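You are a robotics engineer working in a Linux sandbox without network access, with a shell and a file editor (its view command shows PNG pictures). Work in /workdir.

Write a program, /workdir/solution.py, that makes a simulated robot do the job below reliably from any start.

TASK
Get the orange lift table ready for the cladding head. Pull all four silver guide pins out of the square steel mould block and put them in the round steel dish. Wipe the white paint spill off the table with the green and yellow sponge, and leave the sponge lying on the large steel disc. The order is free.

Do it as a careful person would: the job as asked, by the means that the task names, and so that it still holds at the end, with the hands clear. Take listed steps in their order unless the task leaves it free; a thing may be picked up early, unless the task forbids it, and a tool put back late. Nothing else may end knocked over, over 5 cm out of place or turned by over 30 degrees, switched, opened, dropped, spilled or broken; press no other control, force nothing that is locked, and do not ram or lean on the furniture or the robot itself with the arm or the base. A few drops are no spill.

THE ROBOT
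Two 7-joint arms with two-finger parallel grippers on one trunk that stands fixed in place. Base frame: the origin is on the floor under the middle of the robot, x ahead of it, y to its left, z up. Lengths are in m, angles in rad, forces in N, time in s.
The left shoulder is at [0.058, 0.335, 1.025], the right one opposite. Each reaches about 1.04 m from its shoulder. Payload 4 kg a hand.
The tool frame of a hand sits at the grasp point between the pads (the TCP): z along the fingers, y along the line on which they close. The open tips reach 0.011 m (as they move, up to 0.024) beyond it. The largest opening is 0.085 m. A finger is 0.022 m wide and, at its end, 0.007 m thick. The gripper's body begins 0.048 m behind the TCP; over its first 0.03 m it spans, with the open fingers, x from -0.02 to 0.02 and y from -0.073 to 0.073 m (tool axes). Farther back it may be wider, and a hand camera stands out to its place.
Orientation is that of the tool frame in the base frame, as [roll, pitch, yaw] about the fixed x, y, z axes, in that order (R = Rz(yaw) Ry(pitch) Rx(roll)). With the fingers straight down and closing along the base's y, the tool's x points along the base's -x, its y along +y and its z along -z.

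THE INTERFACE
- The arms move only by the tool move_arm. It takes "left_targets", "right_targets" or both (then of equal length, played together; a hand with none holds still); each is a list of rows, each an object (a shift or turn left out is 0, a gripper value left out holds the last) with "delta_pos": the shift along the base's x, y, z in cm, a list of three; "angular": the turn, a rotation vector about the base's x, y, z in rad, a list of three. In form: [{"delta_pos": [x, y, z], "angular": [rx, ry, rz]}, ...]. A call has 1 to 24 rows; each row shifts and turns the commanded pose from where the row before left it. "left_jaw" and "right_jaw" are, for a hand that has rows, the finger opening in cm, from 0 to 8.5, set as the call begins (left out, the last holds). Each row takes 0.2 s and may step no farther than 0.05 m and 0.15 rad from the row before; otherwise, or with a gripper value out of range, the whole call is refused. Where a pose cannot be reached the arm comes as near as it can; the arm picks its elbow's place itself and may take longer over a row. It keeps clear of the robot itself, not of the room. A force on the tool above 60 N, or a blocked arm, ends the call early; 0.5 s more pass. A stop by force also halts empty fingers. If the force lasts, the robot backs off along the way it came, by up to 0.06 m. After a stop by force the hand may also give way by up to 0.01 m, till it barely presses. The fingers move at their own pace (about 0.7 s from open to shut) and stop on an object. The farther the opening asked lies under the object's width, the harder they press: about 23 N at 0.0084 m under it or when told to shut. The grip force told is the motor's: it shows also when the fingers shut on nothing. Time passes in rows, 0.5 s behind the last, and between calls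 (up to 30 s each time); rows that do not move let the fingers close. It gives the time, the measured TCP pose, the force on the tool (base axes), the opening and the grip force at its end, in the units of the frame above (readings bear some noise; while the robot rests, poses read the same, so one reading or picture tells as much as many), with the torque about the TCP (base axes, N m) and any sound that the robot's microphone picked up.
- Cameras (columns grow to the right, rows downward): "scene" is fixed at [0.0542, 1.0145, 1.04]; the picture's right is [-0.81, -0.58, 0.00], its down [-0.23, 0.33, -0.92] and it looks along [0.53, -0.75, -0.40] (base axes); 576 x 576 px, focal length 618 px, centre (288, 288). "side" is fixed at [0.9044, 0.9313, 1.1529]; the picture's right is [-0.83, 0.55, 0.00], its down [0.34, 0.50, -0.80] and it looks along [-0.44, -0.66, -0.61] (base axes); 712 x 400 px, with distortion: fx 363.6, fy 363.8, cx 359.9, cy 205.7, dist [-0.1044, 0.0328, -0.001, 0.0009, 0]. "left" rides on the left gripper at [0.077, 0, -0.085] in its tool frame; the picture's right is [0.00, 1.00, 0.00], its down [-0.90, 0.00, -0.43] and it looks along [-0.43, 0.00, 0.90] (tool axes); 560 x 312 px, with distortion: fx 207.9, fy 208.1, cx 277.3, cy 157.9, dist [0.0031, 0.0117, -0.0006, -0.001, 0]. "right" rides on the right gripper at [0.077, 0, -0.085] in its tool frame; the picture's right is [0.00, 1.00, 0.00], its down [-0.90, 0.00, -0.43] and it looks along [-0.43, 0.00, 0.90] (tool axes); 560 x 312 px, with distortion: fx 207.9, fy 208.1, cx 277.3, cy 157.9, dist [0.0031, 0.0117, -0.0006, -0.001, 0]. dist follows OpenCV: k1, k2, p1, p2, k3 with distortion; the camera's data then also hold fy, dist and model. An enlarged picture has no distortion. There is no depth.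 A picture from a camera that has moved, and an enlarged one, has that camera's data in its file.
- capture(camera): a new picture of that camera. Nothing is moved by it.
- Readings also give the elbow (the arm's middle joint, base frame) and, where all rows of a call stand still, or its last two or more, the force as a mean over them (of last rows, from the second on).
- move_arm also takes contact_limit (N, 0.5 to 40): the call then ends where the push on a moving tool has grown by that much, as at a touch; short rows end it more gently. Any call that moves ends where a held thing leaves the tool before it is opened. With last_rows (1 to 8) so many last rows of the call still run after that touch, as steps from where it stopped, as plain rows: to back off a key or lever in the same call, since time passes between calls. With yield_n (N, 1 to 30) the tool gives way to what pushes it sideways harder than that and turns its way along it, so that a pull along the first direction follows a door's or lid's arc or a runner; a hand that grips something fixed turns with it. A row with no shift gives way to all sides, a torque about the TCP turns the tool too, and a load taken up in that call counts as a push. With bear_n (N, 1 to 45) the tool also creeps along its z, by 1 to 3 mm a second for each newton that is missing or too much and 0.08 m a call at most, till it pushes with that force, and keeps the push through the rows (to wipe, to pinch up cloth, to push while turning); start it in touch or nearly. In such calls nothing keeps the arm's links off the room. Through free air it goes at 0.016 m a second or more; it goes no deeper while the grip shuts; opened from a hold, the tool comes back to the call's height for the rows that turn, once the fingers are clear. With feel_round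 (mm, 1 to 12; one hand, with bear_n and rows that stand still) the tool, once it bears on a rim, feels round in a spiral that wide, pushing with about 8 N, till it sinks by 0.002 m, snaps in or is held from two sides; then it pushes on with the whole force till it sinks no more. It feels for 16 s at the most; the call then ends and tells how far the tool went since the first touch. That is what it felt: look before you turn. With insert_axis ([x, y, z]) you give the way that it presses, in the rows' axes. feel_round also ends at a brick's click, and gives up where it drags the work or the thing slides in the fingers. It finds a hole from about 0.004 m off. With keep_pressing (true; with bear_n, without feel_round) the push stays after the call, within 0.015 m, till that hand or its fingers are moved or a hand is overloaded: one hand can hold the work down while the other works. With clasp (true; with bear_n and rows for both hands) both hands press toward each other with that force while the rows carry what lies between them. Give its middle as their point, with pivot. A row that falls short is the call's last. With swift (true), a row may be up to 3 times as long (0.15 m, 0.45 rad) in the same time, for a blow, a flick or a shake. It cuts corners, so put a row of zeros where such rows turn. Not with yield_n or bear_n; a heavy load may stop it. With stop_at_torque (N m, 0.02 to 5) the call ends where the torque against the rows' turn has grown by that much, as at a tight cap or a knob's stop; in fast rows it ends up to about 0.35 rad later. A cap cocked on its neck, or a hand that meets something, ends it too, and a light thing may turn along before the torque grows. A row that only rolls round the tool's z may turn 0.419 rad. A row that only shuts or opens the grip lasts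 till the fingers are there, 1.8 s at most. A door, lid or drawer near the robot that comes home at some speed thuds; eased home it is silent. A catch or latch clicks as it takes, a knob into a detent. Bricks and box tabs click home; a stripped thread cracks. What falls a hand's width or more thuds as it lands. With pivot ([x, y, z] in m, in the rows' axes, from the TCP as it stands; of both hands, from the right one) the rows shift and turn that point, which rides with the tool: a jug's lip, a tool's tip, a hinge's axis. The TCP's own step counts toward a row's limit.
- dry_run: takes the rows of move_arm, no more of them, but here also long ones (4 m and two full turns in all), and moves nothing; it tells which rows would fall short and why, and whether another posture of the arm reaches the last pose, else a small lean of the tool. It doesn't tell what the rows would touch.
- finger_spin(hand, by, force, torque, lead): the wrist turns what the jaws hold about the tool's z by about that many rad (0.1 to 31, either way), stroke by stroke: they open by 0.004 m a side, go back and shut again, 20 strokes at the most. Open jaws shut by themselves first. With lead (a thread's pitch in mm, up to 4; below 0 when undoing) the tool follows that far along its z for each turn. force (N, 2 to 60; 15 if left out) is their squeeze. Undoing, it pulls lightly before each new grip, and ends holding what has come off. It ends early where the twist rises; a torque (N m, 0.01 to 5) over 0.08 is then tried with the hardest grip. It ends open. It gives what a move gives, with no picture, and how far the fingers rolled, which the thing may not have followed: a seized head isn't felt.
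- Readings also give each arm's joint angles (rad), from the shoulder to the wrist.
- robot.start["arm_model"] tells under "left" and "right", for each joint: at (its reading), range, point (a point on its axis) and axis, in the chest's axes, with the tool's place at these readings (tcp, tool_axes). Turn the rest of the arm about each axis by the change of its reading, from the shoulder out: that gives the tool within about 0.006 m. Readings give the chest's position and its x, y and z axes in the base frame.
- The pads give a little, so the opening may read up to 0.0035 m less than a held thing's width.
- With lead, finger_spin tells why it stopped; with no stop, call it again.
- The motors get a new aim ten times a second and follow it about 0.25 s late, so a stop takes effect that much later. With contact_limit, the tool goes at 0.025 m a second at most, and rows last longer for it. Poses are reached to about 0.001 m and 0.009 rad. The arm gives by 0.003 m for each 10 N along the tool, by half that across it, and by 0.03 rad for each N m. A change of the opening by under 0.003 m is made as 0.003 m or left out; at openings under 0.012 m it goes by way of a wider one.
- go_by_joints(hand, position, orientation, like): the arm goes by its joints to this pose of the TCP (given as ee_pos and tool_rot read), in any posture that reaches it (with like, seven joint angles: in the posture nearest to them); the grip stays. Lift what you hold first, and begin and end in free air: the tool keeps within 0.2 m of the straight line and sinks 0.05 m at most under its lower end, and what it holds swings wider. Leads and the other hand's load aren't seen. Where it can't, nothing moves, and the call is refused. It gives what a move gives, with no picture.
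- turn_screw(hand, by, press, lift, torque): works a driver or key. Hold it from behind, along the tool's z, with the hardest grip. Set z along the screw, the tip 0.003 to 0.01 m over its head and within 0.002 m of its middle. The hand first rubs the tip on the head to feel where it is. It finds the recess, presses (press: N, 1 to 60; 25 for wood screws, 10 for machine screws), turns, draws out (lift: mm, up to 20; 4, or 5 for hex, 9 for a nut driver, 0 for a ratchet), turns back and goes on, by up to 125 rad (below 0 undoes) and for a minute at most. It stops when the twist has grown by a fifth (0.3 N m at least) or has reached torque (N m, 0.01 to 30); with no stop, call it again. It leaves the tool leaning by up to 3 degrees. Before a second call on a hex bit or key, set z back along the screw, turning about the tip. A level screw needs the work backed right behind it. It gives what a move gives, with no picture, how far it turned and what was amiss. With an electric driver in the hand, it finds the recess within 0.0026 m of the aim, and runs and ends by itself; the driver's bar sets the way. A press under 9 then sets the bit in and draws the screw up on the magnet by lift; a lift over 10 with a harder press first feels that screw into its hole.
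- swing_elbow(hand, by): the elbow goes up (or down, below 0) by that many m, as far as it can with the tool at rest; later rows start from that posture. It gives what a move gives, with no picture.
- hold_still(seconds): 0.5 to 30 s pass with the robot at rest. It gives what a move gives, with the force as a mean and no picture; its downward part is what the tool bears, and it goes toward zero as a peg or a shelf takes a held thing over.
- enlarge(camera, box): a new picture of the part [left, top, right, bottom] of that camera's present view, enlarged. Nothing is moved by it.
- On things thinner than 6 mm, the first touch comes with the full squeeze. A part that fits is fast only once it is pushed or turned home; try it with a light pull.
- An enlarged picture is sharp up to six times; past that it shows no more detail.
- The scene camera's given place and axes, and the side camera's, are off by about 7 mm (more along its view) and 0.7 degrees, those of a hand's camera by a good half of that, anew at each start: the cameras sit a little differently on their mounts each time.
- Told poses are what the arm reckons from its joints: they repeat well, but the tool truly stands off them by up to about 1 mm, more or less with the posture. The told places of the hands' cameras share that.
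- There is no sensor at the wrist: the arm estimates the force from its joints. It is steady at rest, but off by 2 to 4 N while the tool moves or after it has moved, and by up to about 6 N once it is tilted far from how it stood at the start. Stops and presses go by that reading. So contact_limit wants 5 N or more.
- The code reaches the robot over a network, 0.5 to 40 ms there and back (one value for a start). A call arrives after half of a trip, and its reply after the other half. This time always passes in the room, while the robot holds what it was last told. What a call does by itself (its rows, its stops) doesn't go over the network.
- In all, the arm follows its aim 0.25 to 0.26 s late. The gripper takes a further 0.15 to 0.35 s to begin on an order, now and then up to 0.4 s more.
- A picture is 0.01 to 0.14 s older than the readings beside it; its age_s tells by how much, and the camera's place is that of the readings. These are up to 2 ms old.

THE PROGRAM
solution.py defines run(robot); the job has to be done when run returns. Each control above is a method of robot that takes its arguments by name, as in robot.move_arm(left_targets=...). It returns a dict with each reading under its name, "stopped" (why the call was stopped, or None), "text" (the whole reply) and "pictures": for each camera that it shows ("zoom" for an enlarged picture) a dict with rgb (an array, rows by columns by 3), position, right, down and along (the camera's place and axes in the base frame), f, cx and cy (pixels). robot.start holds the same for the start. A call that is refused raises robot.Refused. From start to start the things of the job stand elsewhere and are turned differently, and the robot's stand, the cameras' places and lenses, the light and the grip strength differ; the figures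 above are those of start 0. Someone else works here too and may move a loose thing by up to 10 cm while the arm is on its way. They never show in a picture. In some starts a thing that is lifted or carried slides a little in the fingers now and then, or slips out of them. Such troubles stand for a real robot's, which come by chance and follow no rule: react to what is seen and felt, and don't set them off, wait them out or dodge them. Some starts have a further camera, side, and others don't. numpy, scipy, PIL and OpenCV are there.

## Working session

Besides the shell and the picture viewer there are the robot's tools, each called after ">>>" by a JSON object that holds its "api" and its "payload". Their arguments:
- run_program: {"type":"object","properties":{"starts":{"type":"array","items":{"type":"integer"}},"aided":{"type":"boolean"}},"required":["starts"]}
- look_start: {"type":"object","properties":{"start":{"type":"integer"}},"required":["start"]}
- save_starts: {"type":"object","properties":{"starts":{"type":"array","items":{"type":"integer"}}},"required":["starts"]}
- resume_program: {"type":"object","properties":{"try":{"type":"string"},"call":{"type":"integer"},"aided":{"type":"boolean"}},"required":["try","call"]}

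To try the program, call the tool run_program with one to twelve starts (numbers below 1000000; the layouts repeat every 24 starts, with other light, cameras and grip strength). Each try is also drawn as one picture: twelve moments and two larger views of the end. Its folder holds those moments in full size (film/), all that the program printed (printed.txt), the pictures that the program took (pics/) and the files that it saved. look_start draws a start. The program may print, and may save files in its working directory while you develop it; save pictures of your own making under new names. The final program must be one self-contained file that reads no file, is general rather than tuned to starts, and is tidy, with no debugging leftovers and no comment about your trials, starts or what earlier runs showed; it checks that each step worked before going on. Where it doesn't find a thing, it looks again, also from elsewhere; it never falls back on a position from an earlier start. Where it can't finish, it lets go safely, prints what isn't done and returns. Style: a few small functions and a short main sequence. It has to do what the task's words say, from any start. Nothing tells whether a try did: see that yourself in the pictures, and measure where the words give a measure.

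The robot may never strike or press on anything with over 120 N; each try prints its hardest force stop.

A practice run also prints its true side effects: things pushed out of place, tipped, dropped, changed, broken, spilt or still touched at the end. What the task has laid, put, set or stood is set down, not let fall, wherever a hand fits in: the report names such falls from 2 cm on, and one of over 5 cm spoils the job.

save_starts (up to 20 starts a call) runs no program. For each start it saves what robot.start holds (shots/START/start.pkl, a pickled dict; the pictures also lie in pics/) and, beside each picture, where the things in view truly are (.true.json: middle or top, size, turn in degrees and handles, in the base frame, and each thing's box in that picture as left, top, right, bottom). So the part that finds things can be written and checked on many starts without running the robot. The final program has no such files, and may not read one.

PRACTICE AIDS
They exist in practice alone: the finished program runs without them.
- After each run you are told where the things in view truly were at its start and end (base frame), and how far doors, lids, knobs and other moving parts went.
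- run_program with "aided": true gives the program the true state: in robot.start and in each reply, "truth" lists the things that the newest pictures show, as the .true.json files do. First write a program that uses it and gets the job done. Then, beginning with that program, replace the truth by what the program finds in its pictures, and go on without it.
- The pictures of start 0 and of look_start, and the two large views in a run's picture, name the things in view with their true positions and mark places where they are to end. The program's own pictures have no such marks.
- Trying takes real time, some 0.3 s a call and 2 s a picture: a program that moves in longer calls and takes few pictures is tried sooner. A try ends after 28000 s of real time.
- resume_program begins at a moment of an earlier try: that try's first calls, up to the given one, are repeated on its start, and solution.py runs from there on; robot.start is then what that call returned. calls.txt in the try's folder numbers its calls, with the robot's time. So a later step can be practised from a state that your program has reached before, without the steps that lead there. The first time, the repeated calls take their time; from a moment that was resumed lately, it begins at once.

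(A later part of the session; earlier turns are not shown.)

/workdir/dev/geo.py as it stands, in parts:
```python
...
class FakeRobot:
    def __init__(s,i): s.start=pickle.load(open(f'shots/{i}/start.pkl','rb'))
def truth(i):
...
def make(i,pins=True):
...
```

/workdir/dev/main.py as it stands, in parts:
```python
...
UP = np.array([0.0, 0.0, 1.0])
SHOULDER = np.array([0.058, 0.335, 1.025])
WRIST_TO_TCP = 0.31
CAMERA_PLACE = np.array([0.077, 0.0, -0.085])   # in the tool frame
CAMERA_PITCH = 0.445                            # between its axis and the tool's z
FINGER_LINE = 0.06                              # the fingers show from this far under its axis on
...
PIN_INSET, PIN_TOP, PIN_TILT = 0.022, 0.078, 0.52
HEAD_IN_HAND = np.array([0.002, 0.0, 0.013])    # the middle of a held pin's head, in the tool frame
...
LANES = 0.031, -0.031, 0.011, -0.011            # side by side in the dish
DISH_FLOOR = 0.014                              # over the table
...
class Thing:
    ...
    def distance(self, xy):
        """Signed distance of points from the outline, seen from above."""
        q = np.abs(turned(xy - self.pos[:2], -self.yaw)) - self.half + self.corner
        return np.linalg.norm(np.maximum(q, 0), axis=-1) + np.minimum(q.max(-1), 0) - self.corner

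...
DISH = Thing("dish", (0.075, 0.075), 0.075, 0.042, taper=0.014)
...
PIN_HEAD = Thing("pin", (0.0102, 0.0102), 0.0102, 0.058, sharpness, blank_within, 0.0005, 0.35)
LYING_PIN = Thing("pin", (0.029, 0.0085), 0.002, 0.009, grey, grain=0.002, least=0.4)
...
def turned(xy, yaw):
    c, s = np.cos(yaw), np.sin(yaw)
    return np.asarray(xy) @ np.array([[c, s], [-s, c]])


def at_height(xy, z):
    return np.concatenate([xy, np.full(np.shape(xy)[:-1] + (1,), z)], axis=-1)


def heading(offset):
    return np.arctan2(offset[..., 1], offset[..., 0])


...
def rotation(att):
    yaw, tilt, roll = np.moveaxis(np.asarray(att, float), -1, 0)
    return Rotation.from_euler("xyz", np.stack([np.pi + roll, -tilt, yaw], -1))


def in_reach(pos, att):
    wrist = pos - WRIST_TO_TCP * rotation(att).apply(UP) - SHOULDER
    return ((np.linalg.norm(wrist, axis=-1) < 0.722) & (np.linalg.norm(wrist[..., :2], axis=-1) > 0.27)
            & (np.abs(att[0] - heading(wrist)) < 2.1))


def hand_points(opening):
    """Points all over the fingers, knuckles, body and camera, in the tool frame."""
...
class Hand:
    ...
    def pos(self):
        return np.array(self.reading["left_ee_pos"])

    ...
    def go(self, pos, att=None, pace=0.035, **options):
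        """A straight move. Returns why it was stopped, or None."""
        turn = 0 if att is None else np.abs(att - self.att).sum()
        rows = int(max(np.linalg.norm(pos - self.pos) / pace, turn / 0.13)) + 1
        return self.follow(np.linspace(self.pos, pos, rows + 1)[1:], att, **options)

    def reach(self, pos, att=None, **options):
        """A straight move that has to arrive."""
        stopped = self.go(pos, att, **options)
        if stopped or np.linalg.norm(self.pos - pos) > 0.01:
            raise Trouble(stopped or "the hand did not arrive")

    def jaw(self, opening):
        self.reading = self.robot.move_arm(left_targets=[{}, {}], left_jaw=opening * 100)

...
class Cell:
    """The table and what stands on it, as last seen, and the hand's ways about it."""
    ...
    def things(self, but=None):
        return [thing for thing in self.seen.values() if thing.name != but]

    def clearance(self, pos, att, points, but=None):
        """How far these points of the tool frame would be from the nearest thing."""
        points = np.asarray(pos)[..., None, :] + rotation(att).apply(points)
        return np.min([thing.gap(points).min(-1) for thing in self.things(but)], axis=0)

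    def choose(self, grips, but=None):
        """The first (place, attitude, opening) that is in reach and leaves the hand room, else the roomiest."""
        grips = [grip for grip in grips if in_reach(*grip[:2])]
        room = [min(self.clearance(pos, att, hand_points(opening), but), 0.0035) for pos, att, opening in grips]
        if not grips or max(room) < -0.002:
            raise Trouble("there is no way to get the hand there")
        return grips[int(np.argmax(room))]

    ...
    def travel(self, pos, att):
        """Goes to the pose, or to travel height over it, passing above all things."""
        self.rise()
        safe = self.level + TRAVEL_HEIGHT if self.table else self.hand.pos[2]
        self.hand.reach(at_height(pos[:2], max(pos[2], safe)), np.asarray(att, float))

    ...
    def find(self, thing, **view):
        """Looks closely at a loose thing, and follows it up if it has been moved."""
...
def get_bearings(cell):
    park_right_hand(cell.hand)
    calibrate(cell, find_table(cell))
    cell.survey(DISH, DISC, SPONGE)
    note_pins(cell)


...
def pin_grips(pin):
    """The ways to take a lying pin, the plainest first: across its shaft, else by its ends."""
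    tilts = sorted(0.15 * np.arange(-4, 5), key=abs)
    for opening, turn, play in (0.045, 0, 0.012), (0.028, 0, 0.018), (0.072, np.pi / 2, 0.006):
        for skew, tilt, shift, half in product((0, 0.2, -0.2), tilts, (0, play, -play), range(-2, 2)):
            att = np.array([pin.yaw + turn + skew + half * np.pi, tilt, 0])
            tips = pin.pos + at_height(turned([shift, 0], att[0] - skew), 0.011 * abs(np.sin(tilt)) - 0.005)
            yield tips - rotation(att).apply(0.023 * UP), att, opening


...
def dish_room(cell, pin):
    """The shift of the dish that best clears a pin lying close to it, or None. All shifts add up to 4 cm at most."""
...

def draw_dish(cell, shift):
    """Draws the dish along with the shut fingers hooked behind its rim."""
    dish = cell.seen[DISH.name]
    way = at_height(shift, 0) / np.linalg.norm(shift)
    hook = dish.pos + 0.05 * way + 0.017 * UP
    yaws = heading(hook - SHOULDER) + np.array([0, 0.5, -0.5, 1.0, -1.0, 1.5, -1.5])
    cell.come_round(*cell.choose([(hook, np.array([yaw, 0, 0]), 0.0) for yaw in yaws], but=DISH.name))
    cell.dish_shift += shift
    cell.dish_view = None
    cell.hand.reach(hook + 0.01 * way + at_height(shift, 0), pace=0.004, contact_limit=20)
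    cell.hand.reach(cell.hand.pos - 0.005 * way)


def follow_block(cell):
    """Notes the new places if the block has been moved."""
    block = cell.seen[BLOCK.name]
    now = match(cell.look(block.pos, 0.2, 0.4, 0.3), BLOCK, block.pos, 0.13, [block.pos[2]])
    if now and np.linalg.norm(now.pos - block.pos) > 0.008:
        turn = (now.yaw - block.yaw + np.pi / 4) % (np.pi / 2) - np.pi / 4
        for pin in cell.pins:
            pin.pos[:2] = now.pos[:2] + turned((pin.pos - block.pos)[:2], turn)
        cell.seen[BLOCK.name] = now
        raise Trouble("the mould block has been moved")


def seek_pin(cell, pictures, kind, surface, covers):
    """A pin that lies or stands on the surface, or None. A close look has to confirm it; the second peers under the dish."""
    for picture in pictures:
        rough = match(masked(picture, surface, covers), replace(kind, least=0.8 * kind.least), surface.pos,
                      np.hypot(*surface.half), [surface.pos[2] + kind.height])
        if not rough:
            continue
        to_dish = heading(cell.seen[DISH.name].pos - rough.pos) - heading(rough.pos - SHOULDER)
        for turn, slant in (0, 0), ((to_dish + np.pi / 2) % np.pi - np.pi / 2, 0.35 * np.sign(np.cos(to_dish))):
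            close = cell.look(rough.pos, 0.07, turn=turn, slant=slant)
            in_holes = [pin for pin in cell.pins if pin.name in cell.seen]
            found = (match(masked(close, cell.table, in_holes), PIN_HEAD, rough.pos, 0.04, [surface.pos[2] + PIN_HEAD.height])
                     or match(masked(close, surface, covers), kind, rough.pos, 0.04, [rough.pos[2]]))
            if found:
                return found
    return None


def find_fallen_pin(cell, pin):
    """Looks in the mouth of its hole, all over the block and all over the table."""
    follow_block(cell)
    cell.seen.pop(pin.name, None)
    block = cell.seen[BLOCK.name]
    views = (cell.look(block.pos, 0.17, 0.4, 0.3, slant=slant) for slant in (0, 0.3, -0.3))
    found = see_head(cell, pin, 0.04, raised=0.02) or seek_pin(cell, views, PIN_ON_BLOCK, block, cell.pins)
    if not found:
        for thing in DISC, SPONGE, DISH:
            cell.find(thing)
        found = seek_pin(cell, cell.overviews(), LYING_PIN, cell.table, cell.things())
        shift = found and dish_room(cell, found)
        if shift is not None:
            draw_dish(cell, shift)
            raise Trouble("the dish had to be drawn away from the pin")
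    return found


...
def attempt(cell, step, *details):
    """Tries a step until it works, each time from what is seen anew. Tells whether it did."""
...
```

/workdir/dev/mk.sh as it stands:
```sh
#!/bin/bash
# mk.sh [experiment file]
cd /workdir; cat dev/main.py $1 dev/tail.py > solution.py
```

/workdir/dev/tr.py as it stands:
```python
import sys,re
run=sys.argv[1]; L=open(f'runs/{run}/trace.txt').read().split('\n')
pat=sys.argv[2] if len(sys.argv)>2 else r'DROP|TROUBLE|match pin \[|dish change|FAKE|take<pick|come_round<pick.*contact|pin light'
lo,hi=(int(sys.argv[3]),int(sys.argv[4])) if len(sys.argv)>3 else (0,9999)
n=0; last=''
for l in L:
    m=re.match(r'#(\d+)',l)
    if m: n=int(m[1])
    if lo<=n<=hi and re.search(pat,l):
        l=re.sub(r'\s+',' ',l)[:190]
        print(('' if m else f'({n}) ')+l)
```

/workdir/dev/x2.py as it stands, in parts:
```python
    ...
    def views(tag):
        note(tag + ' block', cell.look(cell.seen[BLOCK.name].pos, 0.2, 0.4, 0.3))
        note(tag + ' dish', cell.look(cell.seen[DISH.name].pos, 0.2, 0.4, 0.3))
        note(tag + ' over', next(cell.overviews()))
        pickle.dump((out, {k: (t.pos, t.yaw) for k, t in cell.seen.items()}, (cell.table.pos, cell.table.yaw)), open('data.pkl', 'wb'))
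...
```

```bash
cd /workdir; cat > dev/t12.py <<'E'
import sys; sys.path.insert(0,'dev')
from geo import *
def cellfor(i,dish=None):
    cell,_=make(i%24 if not glob.glob(f'shots/{i}') else i)
    if dish is not None: cell.seen['dish'].pos[:2]=dish
    return cell
print(sorted(int(x.split('/')[1]) for x in glob.glob('shots/*')))
c=cellfor(140); c.seen.pop('pin 1')
print(c.seen['dish'].pos, c.table.distance(c.seen['dish'].pos[:2]))
pin=replace(LYING_PIN,pos=np.array([0.3947,0.2986,0.524]),yaw=1.8662)
print(dish_room(c,pin), pin.distance(c.seen['dish'].pos[:2])-0.075)
for xy,yaw in (((0.428,0.051),np.radians(-106+90)),((0.428,0.051),np.radians(-106))):
    pin=replace(LYING_PIN,pos=np.array([*xy,0.524]),yaw=yaw)
    try: print(c.choose(pin_grips(pin)), c.table.distance(pin.pos[:2]))
    except Trouble as t: print(t)
c=cellfor(132,(0.308,0.147))
head=replace(PIN_HEAD,pos=np.array([0.406,0.134,0.573]))
for dy in np.arange(-2,2.1,0.4):
    att=np.array([heading(head.pos-SHOULDER)+dy,PIN_TILT,0]); p=head.pos-0.005*UP-rotation(att).apply(HEAD_IN_HAND)
    print(round(dy,1),in_reach(p,att),[round(float(c.clearance(p,att,hand_points(o))),4) for o in (0.05,0.034)])
E
python3 dev/t12.py; python3 dev/tr.py 019_start132 'DROP|TROUBLE|match pin \[|pick_up|take<|rise<' 135 150;  grep -n "held thing left" runs/019_start132/trace.txt | cut -c1-100
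```

```text
[0, 1, 2, 3, 4, 5, 6, 7, 8, 9, 10, 11, 12, 13, 14, 15, 16, 17, 18, 19, 20, 21, 22, 23]
[0.334 0.255 0.557] -0.054323809766751496
[-0.03  -0.025] -0.012736142385812027
(array([0.428, 0.051, 0.542]), array([-0.27925268,  0.        ,  0.        ]), 0.045) -0.0821278502738581
(array([0.428, 0.051, 0.542]), array([-1.85004901,  0.        ,  0.        ]), 0.045) -0.0821278502738581
-2.0 False [0.0026, 0.0066]
-1.6 True [-0.0003, 0.0013]
-1.2 True [-0.0041, 0.0003]
-0.8 True [-0.0041, -0.0007]
-0.4 False [-0.0011, 0.0033]
-0.0 False [0.0054, 0.0054]
0.4 False [0.0154, 0.0136]
0.8 True [0.0054, 0.0054]
1.2 True [-0.0015, 0.0031]
1.6 True [-0.0041, -0.0008]
2.0 False [-0.0041, 0.0005]
(135) match pin [0.5322 0.1864 0.5729 0.847 ] 0.129 0.126
(143) match pin [ 0.3764 0.1247 0.5229 -0.0096] 0.584 0.581
(145) match pin [0.4067 0.1323 0.5719 0. ] 0.637 0.628
(145) TROUBLE move_pin there is no way to get the hand there
407:#273 444.2 follow2<travel<look 9  [0.48, 0.2262, 0.6624] [-3.14, 0.203, -1.014] F [-0.9, -0.2, 0
408:TROUBLE move_pin stopped in row 4 (left hand): the held thing left the tool; the commanded pose 
```

```bash
cd /workdir; sed -n 388,408p runs/019_start132/trace.txt | tr -s ' ' | cut -c1-250; for r in runs/019_start1*; do echo $r; python3 dev/tr.py ${r#runs/} 'draw_dish<find|match dish' | grep -B1 -A2 draw_dish | cut -c1-150; done
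```

```text
#259 423.6 follow2<travel<look 9 [0.5088, 0.2233, 0.8683] [3.138, -0.148, -0.24] F [-1.2, -0.2, -0.4] w 0.045 0.1 J [0.4, 0.5, 0.3, 1.9, -0.2, 0.7, 0.2] 
#260 enlarge {'camera': 'left', 'box': [168, 0, 386, 192]}
match mould block [0.5696 0.208 0.5639 0.8423] 0.931 0.911
#261 426.0 follow2<travel<look 3 [0.5129, 0.3131, 0.8234] [-3.138, -0.209, -0.049] F [-1.1, 0.1, -0.1] w 0.045 0.0 J [0.2, 0.5, 0.3, 2.0, -0.3, 0.4, 0.3] 
#262 enlarge {'camera': 'left', 'box': [244, 74, 309, 141]}
match pin 3 [0.5713 0.3235 0.6119 0. ] 0.226 0.223
#263 427.3 follow2<travel<look 3 [0.5078, 0.2226, 0.8683] [3.138, -0.148, -0.241] F [-0.8, -0.2, 0.1] w 0.045 0.0 J [0.5, 0.5, 0.3, 1.9, -0.3, 0.7, 0.3] 
#264 enlarge {'camera': 'left', 'box': [184, 0, 369, 179]}
match pin [0.5769 0.2915 0.5729 1.9436] 0.482 0.46
#265 429.2 follow2<travel<look 3 [0.52, 0.2969, 0.803] [3.14, -0.213, -0.087] F [-1.0, -0.9, -0.3] w 0.045 0.1 J [0.2, 0.6, 0.2, 2.0, -0.4, 0.4, 0.4] 
#266 enlarge {'camera': 'left', 'box': [232, 60, 322, 153]}
match pin [0.5721 0.3192 0.6219 0. ] 0.208 0.205
match pin [0.5787 0.2893 0.5729 1.8868] 0.365 0.347
#267 431.0 jaw<come_round<pick_up_pin 2 {'left_jaw': 4.5} [0.5199, 0.2965, 0.8035] [3.142, -0.215, -0.087] F [-1.0, -1.0, -0.8] w 0.045 0.1 J [0.2, 0.6, 0.2, 2.0, -0.4, 0.4, 0.4] 
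#268 433.9 follow2<travel<come_round 11 [0.5788, 0.2887, 0.6588] [3.14, 0.0, -1.255] F [-0.9, 0.6, 0.0] w 0.045 0.1 J [0.1, 1.0, -0.0, 1.6, 0.1, 0.5, 1.1] 
#269 437.2 follow2<come_round<pick_up_pin 14 {'contact_limit': 12} [0.5788, 0.2891, 0.5911] [3.14, 0.0, -1.253] F [-0.5, -0.8, 0.9] w 0.045 0.1 J [0.1, 1.2, -0.0, 1.5, 0.1, 0.4, 1.1] 
#270 438.8 jaw<take<take2 2 {'left_jaw': 0.0} [0.5788, 0.2891, 0.5908] [-3.138, -0.004, -1.255] F [-0.4, 0.0, -1.0] w 0.016 24.1 J [0.1, 1.2, -0.0, 1.5, 0.1, 0.4, 1.1] 
#271 441.2 follow2<take<take2 9 {'contact_limit': 30} [0.5787, 0.2889, 0.6308] [-3.138, -0.002, -1.255] F [0.0, 0.0, -0.8] w 0.016 23.9 J [0.1, 1.1, -0.0, 1.6, 0.0, 0.5, 1.1] 
#272 442.9 follow2<rise<travel 2 [0.5779, 0.2895, 0.658] [-3.138, -0.002, -1.255] F [-0.6, -1.1, -0.3] w 0.016 23.6 J [0.1, 1.0, -0.0, 1.6, 0.0, 0.5, 1.1] 
#273 444.2 follow2<travel<look 9 [0.48, 0.2262, 0.6624] [-3.14, 0.203, -1.014] F [-0.9, -0.2, 0.9] w 0.0 19.0 J [0.4, 1.0, 0.2, 1.7, -0.0, 0.6, 0.7] stopped in row 4 (left hand): the held thing left the tool; the commanded pose is now the measured on
TROUBLE move_pin stopped in row 4 (left hand): the held thing left the tool; the commanded pose is now the measured one
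runs/019_start121
(53) match dish [0.4114 0.1288 0.5555 0. ] 0.888 0.869
#61 114.9 follow2<draw_dish<find_fallen_pin 13 {'contact_limit': 20} [0.4109, 0.0294, 0.5737] [3.14, 0.0, -0.632] F [1.3, 2.0, 1.6] w 0.0 27.6 J [0.6,
#62 115.7 follow2<draw_dish<find_fallen_pin 1 [0.4114, 0.0312, 0.5752] [3.136, -0.005, -0.633] F [1.6, -2.3, 5.0] w 0.0 27.3 J [0.6, 1.2, -0.1, 1.7, 0
(68) match dish [0.4107 0.119 0.5555 0. ] 0.89 0.88
(90) match dish [0.4115 0.1192 0.5555 0. ] 0.885 0.876
--
(142) match dish [0.4117 0.1195 0.5555 0. ] 0.874 0.866
#150 272.6 follow2<draw_dish<find_fallen_pin 17 {'contact_limit': 20} [0.3284, 0.2028, 0.5722] [3.14, 0.0, -0.508] F [1.8, -1.2, -0.8] w 0.0 30.8 J [0
#151 273.3 follow2<draw_dish<find_fallen_pin 1 [0.3318, 0.1984, 0.5719] [3.14, 0.0, -0.51] F [1.3, 0.8, -0.5] w 0.0 30.5 J [0.5, 1.2, 0.0, 2.2, 0.1, -
(157) match dish [0.4028 0.1245 0.5555 0. ] 0.797 0.783
(179) match dish [0.4032 0.1247 0.5555 0. ] 0.804 0.801
runs/019_start124
runs/019_start128
runs/019_start132
(52) match dish [0.3062 0.155 0.5559 0. ] 0.908 0.89
#60 111.2 follow2<draw_dish<find_fallen_pin 12 {'contact_limit': 20} [0.3201, 0.0605, 0.5742] [-3.141, 0.002, -0.729] F [-0.7, 0.7, 2.4] w 0.0 19.6 J 
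#61 111.9 follow2<draw_dish<find_fallen_pin 1 [0.3201, 0.0629, 0.5761] [3.138, -0.005, -0.729] F [-1.0, -2.6, 5.8] w 0.0 19.3 J [0.8, 1.1, -0.0, 2.0, 
(67) match dish [0.3092 0.1457 0.5559 0. ] 0.917 0.916
(89) match dish [0.3086 0.1455 0.5559 0. ] 0.913 0.908
runs/019_start133
(53) match dish [0.3489 0.1952 0.5563 0. ] 0.887 0.864
#61 113.4 follow2<draw_dish<find_fallen_pin 12 {'contact_limit': 20} [0.2591, 0.1559, 0.5733] [-3.14, 0.007, -0.581] F [-0.4, -1.1, -0.4] w 0.0 20.7 J
#62 114.2 follow2<draw_dish<find_fallen_pin 1 [0.264, 0.1582, 0.5732] [3.142, 0.007, -0.581] F [-1.4, -0.5, -0.8] w 0.0 20.3 J [0.8, 1.2, 0.1, 2.3, 0.
(68) match dish [0.3444 0.1934 0.5563 0. ] 0.888 0.85
(90) match dish [0.3446 0.1933 0.5563 0. ] 0.885 0.885
runs/019_start135
(53) match dish [0.4488 0.1074 0.5558 0. ] 0.875 0.872
#61 120.8 follow2<draw_dish<find_fallen_pin 13 {'contact_limit': 20} [0.3851, 0.0303, 0.5735] [3.139, -0.002, -0.637] F [1.1, 0.3, 1.9] w 0.0 31.6 J [
#62 121.5 follow2<draw_dish<find_fallen_pin 1 [0.3867, 0.0322, 0.5757] [3.135, -0.003, -0.639] F [-2.6, -1.4, 6.3] w 0.0 31.8 J [0.6, 1.2, -0.2, 1.8, 
(68) match dish [0.4391 0.0952 0.5558 0. ] 0.918 0.912
(90) match dish [0.4384 0.0948 0.5558 0. ] 0.919 0.911
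runs/019_start136
runs/019_start140
```

```bash
cd /workdir; python3 - <<'E'
s=open('dev/main.py').read()
a=s.index('def draw_dish'); b=s.index('def follow_block')
s=s[:a]+'''def draw_dish(cell, shift):
    """Draws the dish along with the shut fingers, low against its wall so that it does not tip."""
    dish = cell.seen[DISH.name]
    way = at_height(shift, 0) / np.linalg.norm(shift)
    tips = at_height(dish.pos[:2], cell.level + DISH_FLOOR + 0.005) + 0.045 * way
    atts = [np.array([heading(tips - SHOULDER) + turn, tilt, 0]) for tilt in (0, -0.2, -0.4) for turn in (0, 0.7, -0.7)]
    pos, att, opening = cell.choose([(tips - rotation(att).apply(FINGERTIPS), att, 0.0) for att in atts], but=DISH.name)
    cell.hand.jaw(opening)
    cell.travel(pos, att)
    cell.hand.go(pos, att, pace=0.005, contact_limit=8)
    cell.dish_view = None
    cell.hand.reach(cell.hand.pos + 0.002 * UP + 0.005 * way + at_height(shift, 0), pace=0.004, contact_limit=20)
    cell.hand.reach(cell.hand.pos - 0.008 * way)
    cell.dish_shift += cell.find(DISH).pos[:2] - dish.pos[:2]


'''+s[b:]
s=s.replace("yield tips - rotation(att).apply(0.023 * UP), att, opening","yield tips - rotation(att).apply(FINGERTIPS), att, opening")
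s=s.replace("CAMERA_PLACE = np.array([0.077, 0.0, -0.085])   # in the tool frame\n","FINGERTIPS = np.array([0.0, 0.0, 0.023])        # in the tool frame, nearly shut\nCAMERA_PLACE = np.array([0.077, 0.0, -0.085])   # in the tool frame\n")
s=s.replace('''        to_dish = heading(cell.seen[DISH.name].pos - rough.pos) - heading(rough.pos - SHOULDER)
        for turn, slant in (0, 0), ((to_dish + np.pi / 2) % np.pi - np.pi / 2, 0.35 * np.sign(np.cos(to_dish))):
''','''        views = [(0, 0)]
        if surface is cell.table:       # a second view peers under the rim of the dish
            to_dish = heading(cell.seen[DISH.name].pos - rough.pos) - heading(rough.pos - SHOULDER)
            views.append(((to_dish + np.pi / 2) % np.pi - np.pi / 2, 0.35 * np.sign(np.cos(to_dish))))
        for turn, slant in views:
''')
s=s.replace('"""A pin that lies or stands on the surface, or None. A close look has to confirm it; the second peers under the dish."""','"""A pin that lies or stands on the surface, or None. A close look has to confirm it."""')
s=s.replace("        shift = found and dish_room(cell, found)\n        if shift is not None:","        shift = dish_room(cell, found) if found and not found.is_round else None\n        if shift is not None:")
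open('dev/main.py','w').write(s)
E
cat > dev/x5.py <<'E'

# ---- experiment: draw the dish about, empty and with pins in it
def run(robot):
    cell = Cell(robot); get_bearings(cell)
    rng = np.random.default_rng(int(robot.start['left_ee_pos'][0] * 1e4))
    def tr(): return [(t['name'][:5], t['centre'], t.get('tilt')) for t in cell.hand.reading.get('truth', []) if 'dish' in t['name']]
    def there_and_back():
        dish = cell.find(DISH)
        for _ in range(50):
            s = turned([0.03, 0], rng.uniform(0, 6.28)); g = dish.pos[:2] + s
            if cell.table.distance(g) < -0.045 and all(t.distance(g) > 0.08 for t in cell.things(but='dish')): break
        for shift in s, -s:
            before = cell.dish_shift.copy()
            try: draw_dish(cell, shift)
            except Trouble as t: print('trouble', t)
            print('asked', shift, 'got', cell.dish_shift - before)
    there_and_back()
    for k, (pin, lane) in enumerate(zip(cell.pins[:3], LANES)):
        attempt(cell, move_pin, pin, lane)
        if k != 1: there_and_back()
E
dev/mk.sh dev/x5.py; python3 -m py_compile solution.py
```

```text
(no output)
```

>>> {"api": "run_program", "payload": {"starts": [132,140,121], "aided": true}}

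```text
start 132: the program ran to its end; ended at 229 s after 137 calls; force stops 0; side effects: sponge was laid on the spill, not wiped over it; picture: runs/020_start132/film.png
truly, at the start (base frame, m): guide pin middle [0.571, 0.312, 0.564], turned -135.0 degrees; steel parts dish middle [0.305, 0.156, 0.536], turned -22.0 degrees; guide pin middle [0.466, 0.196, 0.564], turned -135.0 degrees; guide pin middle [0.672, 0.221, 0.564], turned -135.0 degrees; guide pin middle [0.568, 0.105, 0.564], turned -135.0 degrees; sponge middle [0.74, 0.537, 0.531]; large steel disc middle [0.761, 0.337, 0.526], turned -71.0 degrees; mould block middle [0.569, 0.209, 0.54], turned -132.0 degrees; lift table top middle [0.599, 0.256, 0.507], slid to -0.0 (shut -0.16, open 0.16)
truly, at the end (base frame, m): guide pin middle [0.304, 0.156, 0.539], turned -128.0 degrees; steel parts dish middle [0.301, 0.146, 0.536], turned -23.0 degrees; guide pin middle [0.281, 0.135, 0.539], turned 50.0 degrees; guide pin middle [0.672, 0.221, 0.564], turned -135.0 degrees; guide pin middle [0.268, 0.113, 0.539], turned -131.0 degrees; sponge middle [0.74, 0.537, 0.531]; large steel disc middle [0.761, 0.337, 0.526], turned -71.0 degrees; mould block middle [0.569, 0.209, 0.54], turned -132.0 degrees; lift table top middle [0.599, 0.256, 0.507], slid to -0.0 (shut -0.16, open 0.16)
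truly, parts that move: lift table top slides from -160 (shut) to 160 (open) mm: -0 at the start, -0 to -0 on the way, -0 at the end; inner lift cross arm turns from -22 (shut) to 26 (open) degrees: -0 at the start, -0 to -0 on the way, -0 at the end; outer lift cross arm turns from -22 (shut) to 26 (open) degrees: -0 at the start, -0 to -0 on the way, -0 at the end; right screen wing turns from 0 (shut) to 47 (open) degrees: -0 at the start, -0 to -0 on the way, -0 at the end
asked [0.03  0.001] got [0.0247 0.0014]
asked [-0.03  -0.001] got [-0.0234  0.0002]
asked [0.0282 0.0102] got [ 0.0061 -0.0004]
asked [-0.0282 -0.0102] got [-0.0227 -0.0105]
asked [ 0.0261 -0.0148] got [ 0.0241 -0.0122]
asked [-0.0261  0.0148] got [-0.0141  0.0114]

start 140: the program ran to its end; ended at 276 s after 158 calls; force stops 0; side effects: sponge was laid on the spill, not wiped over it; picture: runs/020_start140/film.png
truly, at the start (base frame, m): guide pin middle [0.571, 0.312, 0.564], turned -135.0 degrees; steel parts dish middle [0.334, 0.255, 0.536], turned 137.0 degrees; guide pin middle [0.466, 0.196, 0.564], turned -135.0 degrees; guide pin middle [0.672, 0.221, 0.564], turned -135.0 degrees; guide pin middle [0.568, 0.105, 0.564], turned -135.0 degrees; sponge middle [0.614, 0.547, 0.531]; large steel disc middle [0.682, 0.386, 0.526], turned -47.0 degrees; mould block middle [0.569, 0.209, 0.54], turned -132.0 degrees; lift table top middle [0.599, 0.256, 0.507], slid to -0.0 (shut -0.16, open 0.16)
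truly, at the end (base frame, m): guide pin middle [0.332, 0.244, 0.538], turned 73.0 degrees; steel parts dish middle [0.339, 0.238, 0.536], turned 130.0 degrees; guide pin middle [0.348, 0.285, 0.538], turned 96.0 degrees; guide pin middle [0.672, 0.221, 0.564], turned -135.0 degrees; guide pin middle [0.342, 0.266, 0.538], turned 79.0 degrees; sponge middle [0.614, 0.547, 0.531]; large steel disc middle [0.682, 0.386, 0.526], turned -47.0 degrees; mould block middle [0.569, 0.209, 0.54], turned -132.0 degrees; lift table top middle [0.599, 0.256, 0.507], slid to -0.0 (shut -0.16, open 0.16)
truly, parts that move: lift table top slides from -160 (shut) to 160 (open) mm: -0 at the start, -0 to -0 on the way, -0 at the end; inner lift cross arm turns from -22 (shut) to 26 (open) degrees: -0 at the start, -0 to -0 on the way, -0 at the end; outer lift cross arm turns from -22 (shut) to 26 (open) degrees: -0 at the start, -0 to -0 on the way, -0 at the end; right screen wing turns from 0 (shut) to 47 (open) degrees: -0 at the start, -0 to -0 on the way, -0 at the end
asked [0.0296 0.0048] got [0.0255 0.0048]
asked [-0.0296 -0.0048] got [-0.0236 -0.0037]
asked [ 0.0209 -0.0215] got [ 0.0174 -0.0216]
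asked [-0.0209  0.0215] got [-0.0133  0.0069]
move_pin: the pin 2 did not come along
move_pin: the pin 2 did not come along
asked [ 0.0105 -0.0281] got [ 0.007  -0.0182]
asked [-0.0105  0.0281] got [-0.008   0.0162]

start 121: the program ran to its end; ended at 231 s after 137 calls; force stops 0; side effects: sponge was laid on the spill, not wiped over it; picture: runs/020_start121/film.png
truly, at the start (base frame, m): guide pin middle [0.606, 0.348, 0.564], turned -135.0 degrees; steel parts dish middle [0.412, 0.131, 0.536], turned 158.0 degrees; guide pin middle [0.502, 0.232, 0.564], turned -135.0 degrees; guide pin middle [0.707, 0.257, 0.564], turned -135.0 degrees; guide pin middle [0.603, 0.141, 0.564], turned -135.0 degrees; sponge middle [0.64, 0.542, 0.531]; large steel disc middle [0.824, 0.459, 0.526], turned 161.0 degrees; mould block middle [0.605, 0.244, 0.54], turned -132.0 degrees; lift table top middle [0.635, 0.292, 0.507], slid to -0.0 (shut -0.16, open 0.16)
truly, at the end (base frame, m): guide pin middle [0.402, 0.117, 0.539], turned -121.0 degrees; steel parts dish middle [0.411, 0.117, 0.536], turned 168.0 degrees; guide pin middle [0.421, 0.146, 0.539], turned -127.0 degrees; guide pin middle [0.707, 0.257, 0.564], turned -135.0 degrees; guide pin middle [0.385, 0.086, 0.539], turned -122.0 degrees; sponge middle [0.64, 0.542, 0.531]; large steel disc middle [0.824, 0.459, 0.526], turned 161.0 degrees; mould block middle [0.605, 0.244, 0.54], turned -132.0 degrees; lift table top middle [0.635, 0.292, 0.507], slid to -0.0 (shut -0.16, open 0.16)
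truly, parts that move: lift table top slides from -160 (shut) to 160 (open) mm: -0 at the start, -0 to -0 on the way, -0 at the end; inner lift cross arm turns from -22 (shut) to 26 (open) degrees: -0 at the start, -0 to -0 on the way, -0 at the end; outer lift cross arm turns from -22 (shut) to 26 (open) degrees: -0 at the start, -0 to -0 on the way, -0 at the end; right screen wing turns from 0 (shut) to 47 (open) degrees: -0 at the start, -0 to -0 on the way, -0 at the end
asked [0.0167 0.0249] got [0.0139 0.0192]
asked [-0.0167 -0.0249] got [-0.0152 -0.0204]
asked [0.0232 0.019 ] got [0.0118 0.0044]
asked [-0.0232 -0.019 ] got [-0.0186 -0.0164]
asked [0.03   0.0016] got [ 0.0269 -0.0004]
asked [-0.03   -0.0016] got [-0.0181 -0.0009]
```

```bash
cd /workdir; python3 dev/tr.py 020_start140 'TROUBLE|take<pull|match pin' | cut -c1-230; sed -i 's/cell.hand.pos + 0.002 \* UP + 0.005 \* way + at_height/cell.hand.pos + 0.002 * UP + 0.009 * way + at_height/' dev/main.py; dev/mk.sh dev/x4.py
```

```text
(42) match pin 1 [0.4651 0.1966 0.5923 0. ] 0.528 0.525
#46 94.8 jaw<take<pull_pin 2 {'left_jaw': 0.0} [0.4572, 0.1967, 0.5981] [3.138, -0.519, 0.07] F [-0.7, -2.4, 0.7] w 0.021 26.9 J [0.0, 1.4, -0.6, 2.3, 2.5, 1.2, -2.7] 
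#47 97.1 take<pull_pin<fetch_pin 9 {'contact_limit': 30} [0.4571, 0.1972, 0.6379] [3.14, -0.519, 0.07] F [0.7, -1.3, -1.8] w 0.021 26.7 J [0.0, 1.3, -0.7, 2.3, 2.4, 1.2, -2.7] 
(83) match pin 2 [0.5703 0.3115 0.5923 0. ] 0.543 0.54
#87 155.7 jaw<take<pull_pin 2 {'left_jaw': 0.0} [0.5624, 0.3124, 0.5975] [-3.136, -0.524, -0.047] F [-1.2, -1.7, 1.1] w 0.021 27.2 J [-0.5, 1.5, -0.8, 2.1, 2.6, 0.9, -2.0] 
#88 157.3 take<pull_pin<fetch_pin 9 {'contact_limit': 30} [0.5615, 0.3125, 0.6255] [-3.136, -0.522, -0.047] F [-1.1, -0.4, -1.1] w 0.0 17.2 J [-0.5, 1.4, -0.8, 2.1, 2.5, 0.9, -2.0] stopped i
#89 158.8 jaw<take<pull_pin 2 {'left_jaw': 3.0} [0.5615, 0.3126, 0.6254] [-3.136, -0.522, -0.047] F [-0.7, -0.6, -1.1] w 0.03 0.1 J [-0.5, 1.4, -0.8, 2.1, 2.5, 0.9, -2.0] 
(89) TROUBLE move_pin the pin 2 did not come along
(92) match pin 2 [0.5705 0.3115 0.5923 0. ] 0.54 0.533
#96 169.5 jaw<take<pull_pin 2 {'left_jaw': 0.0} [0.5629, 0.3129, 0.5973] [-3.14, -0.518, -0.04] F [-1.0, -0.7, 1.4] w 0.021 26.5 J [-0.6, 1.5, -0.9, 2.1, 2.5, 1.0, -1.8] 
#97 171.2 take<pull_pin<fetch_pin 9 {'contact_limit': 30} [0.5633, 0.3129, 0.6276] [-3.14, -0.518, -0.04] F [-0.6, -1.2, -0.9] w 0.0 21.7 J [-0.6, 1.5, -0.9, 2.1, 2.5, 1.0, -1.8] stopped in 
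#98 172.7 jaw<take<pull_pin 2 {'left_jaw': 3.0} [0.5632, 0.3129, 0.6276] [-3.14, -0.518, -0.04] F [-0.2, -1.1, -1.0] w 0.03 0.0 J [-0.6, 1.5, -0.9, 2.1, 2.5, 1.0, -1.8] 
(98) TROUBLE move_pin the pin 2 did not come along
(104) match pin 2 [0.5699 0.3117 0.5923 0. ] 0.545 0.54
#108 199.4 jaw<take<pull_pin 2 {'left_jaw': 0.0} [0.5611, 0.3121, 0.5976] [-3.137, -0.525, -0.05] F [0.0, -0.1, 1.2] w 0.021 26.5 J [0.4, 1.3, 0.5, 2.1, 0.4, -0.8, -0.7] 
#109 201.7 take<pull_pin<fetch_pin 9 {'contact_limit': 30} [0.5613, 0.3115, 0.6372] [-3.135, -0.525, -0.05] F [-0.7, -0.2, -1.3] w 0.021 27.1 J [0.4, 1.2, 0.5, 2.1, 0.5, -0.7, -0.8] 
(123) match pin 3 [0.5664 0.1048 0.5923 0. ] 0.507 0.504
#127 228.3 jaw<take<pull_pin 2 {'left_jaw': 0.0} [0.5585, 0.1093, 0.5969] [3.14, -0.525, -0.42] F [-1.9, 0.3, 0.2] w 0.021 26.7 J [0.8, 1.3, 0.5, 2.0, 0.5, -0.7, -0.9] 
#128 230.6 take<pull_pin<fetch_pin 9 {'contact_limit': 30} [0.5584, 0.1098, 0.6367] [3.14, -0.525, -0.42] F [-0.4, 0.2, -1.9] w 0.021 27.3 J [0.8, 1.2, 0.5, 2.0, 0.6, -0.6, -0.9] 
```

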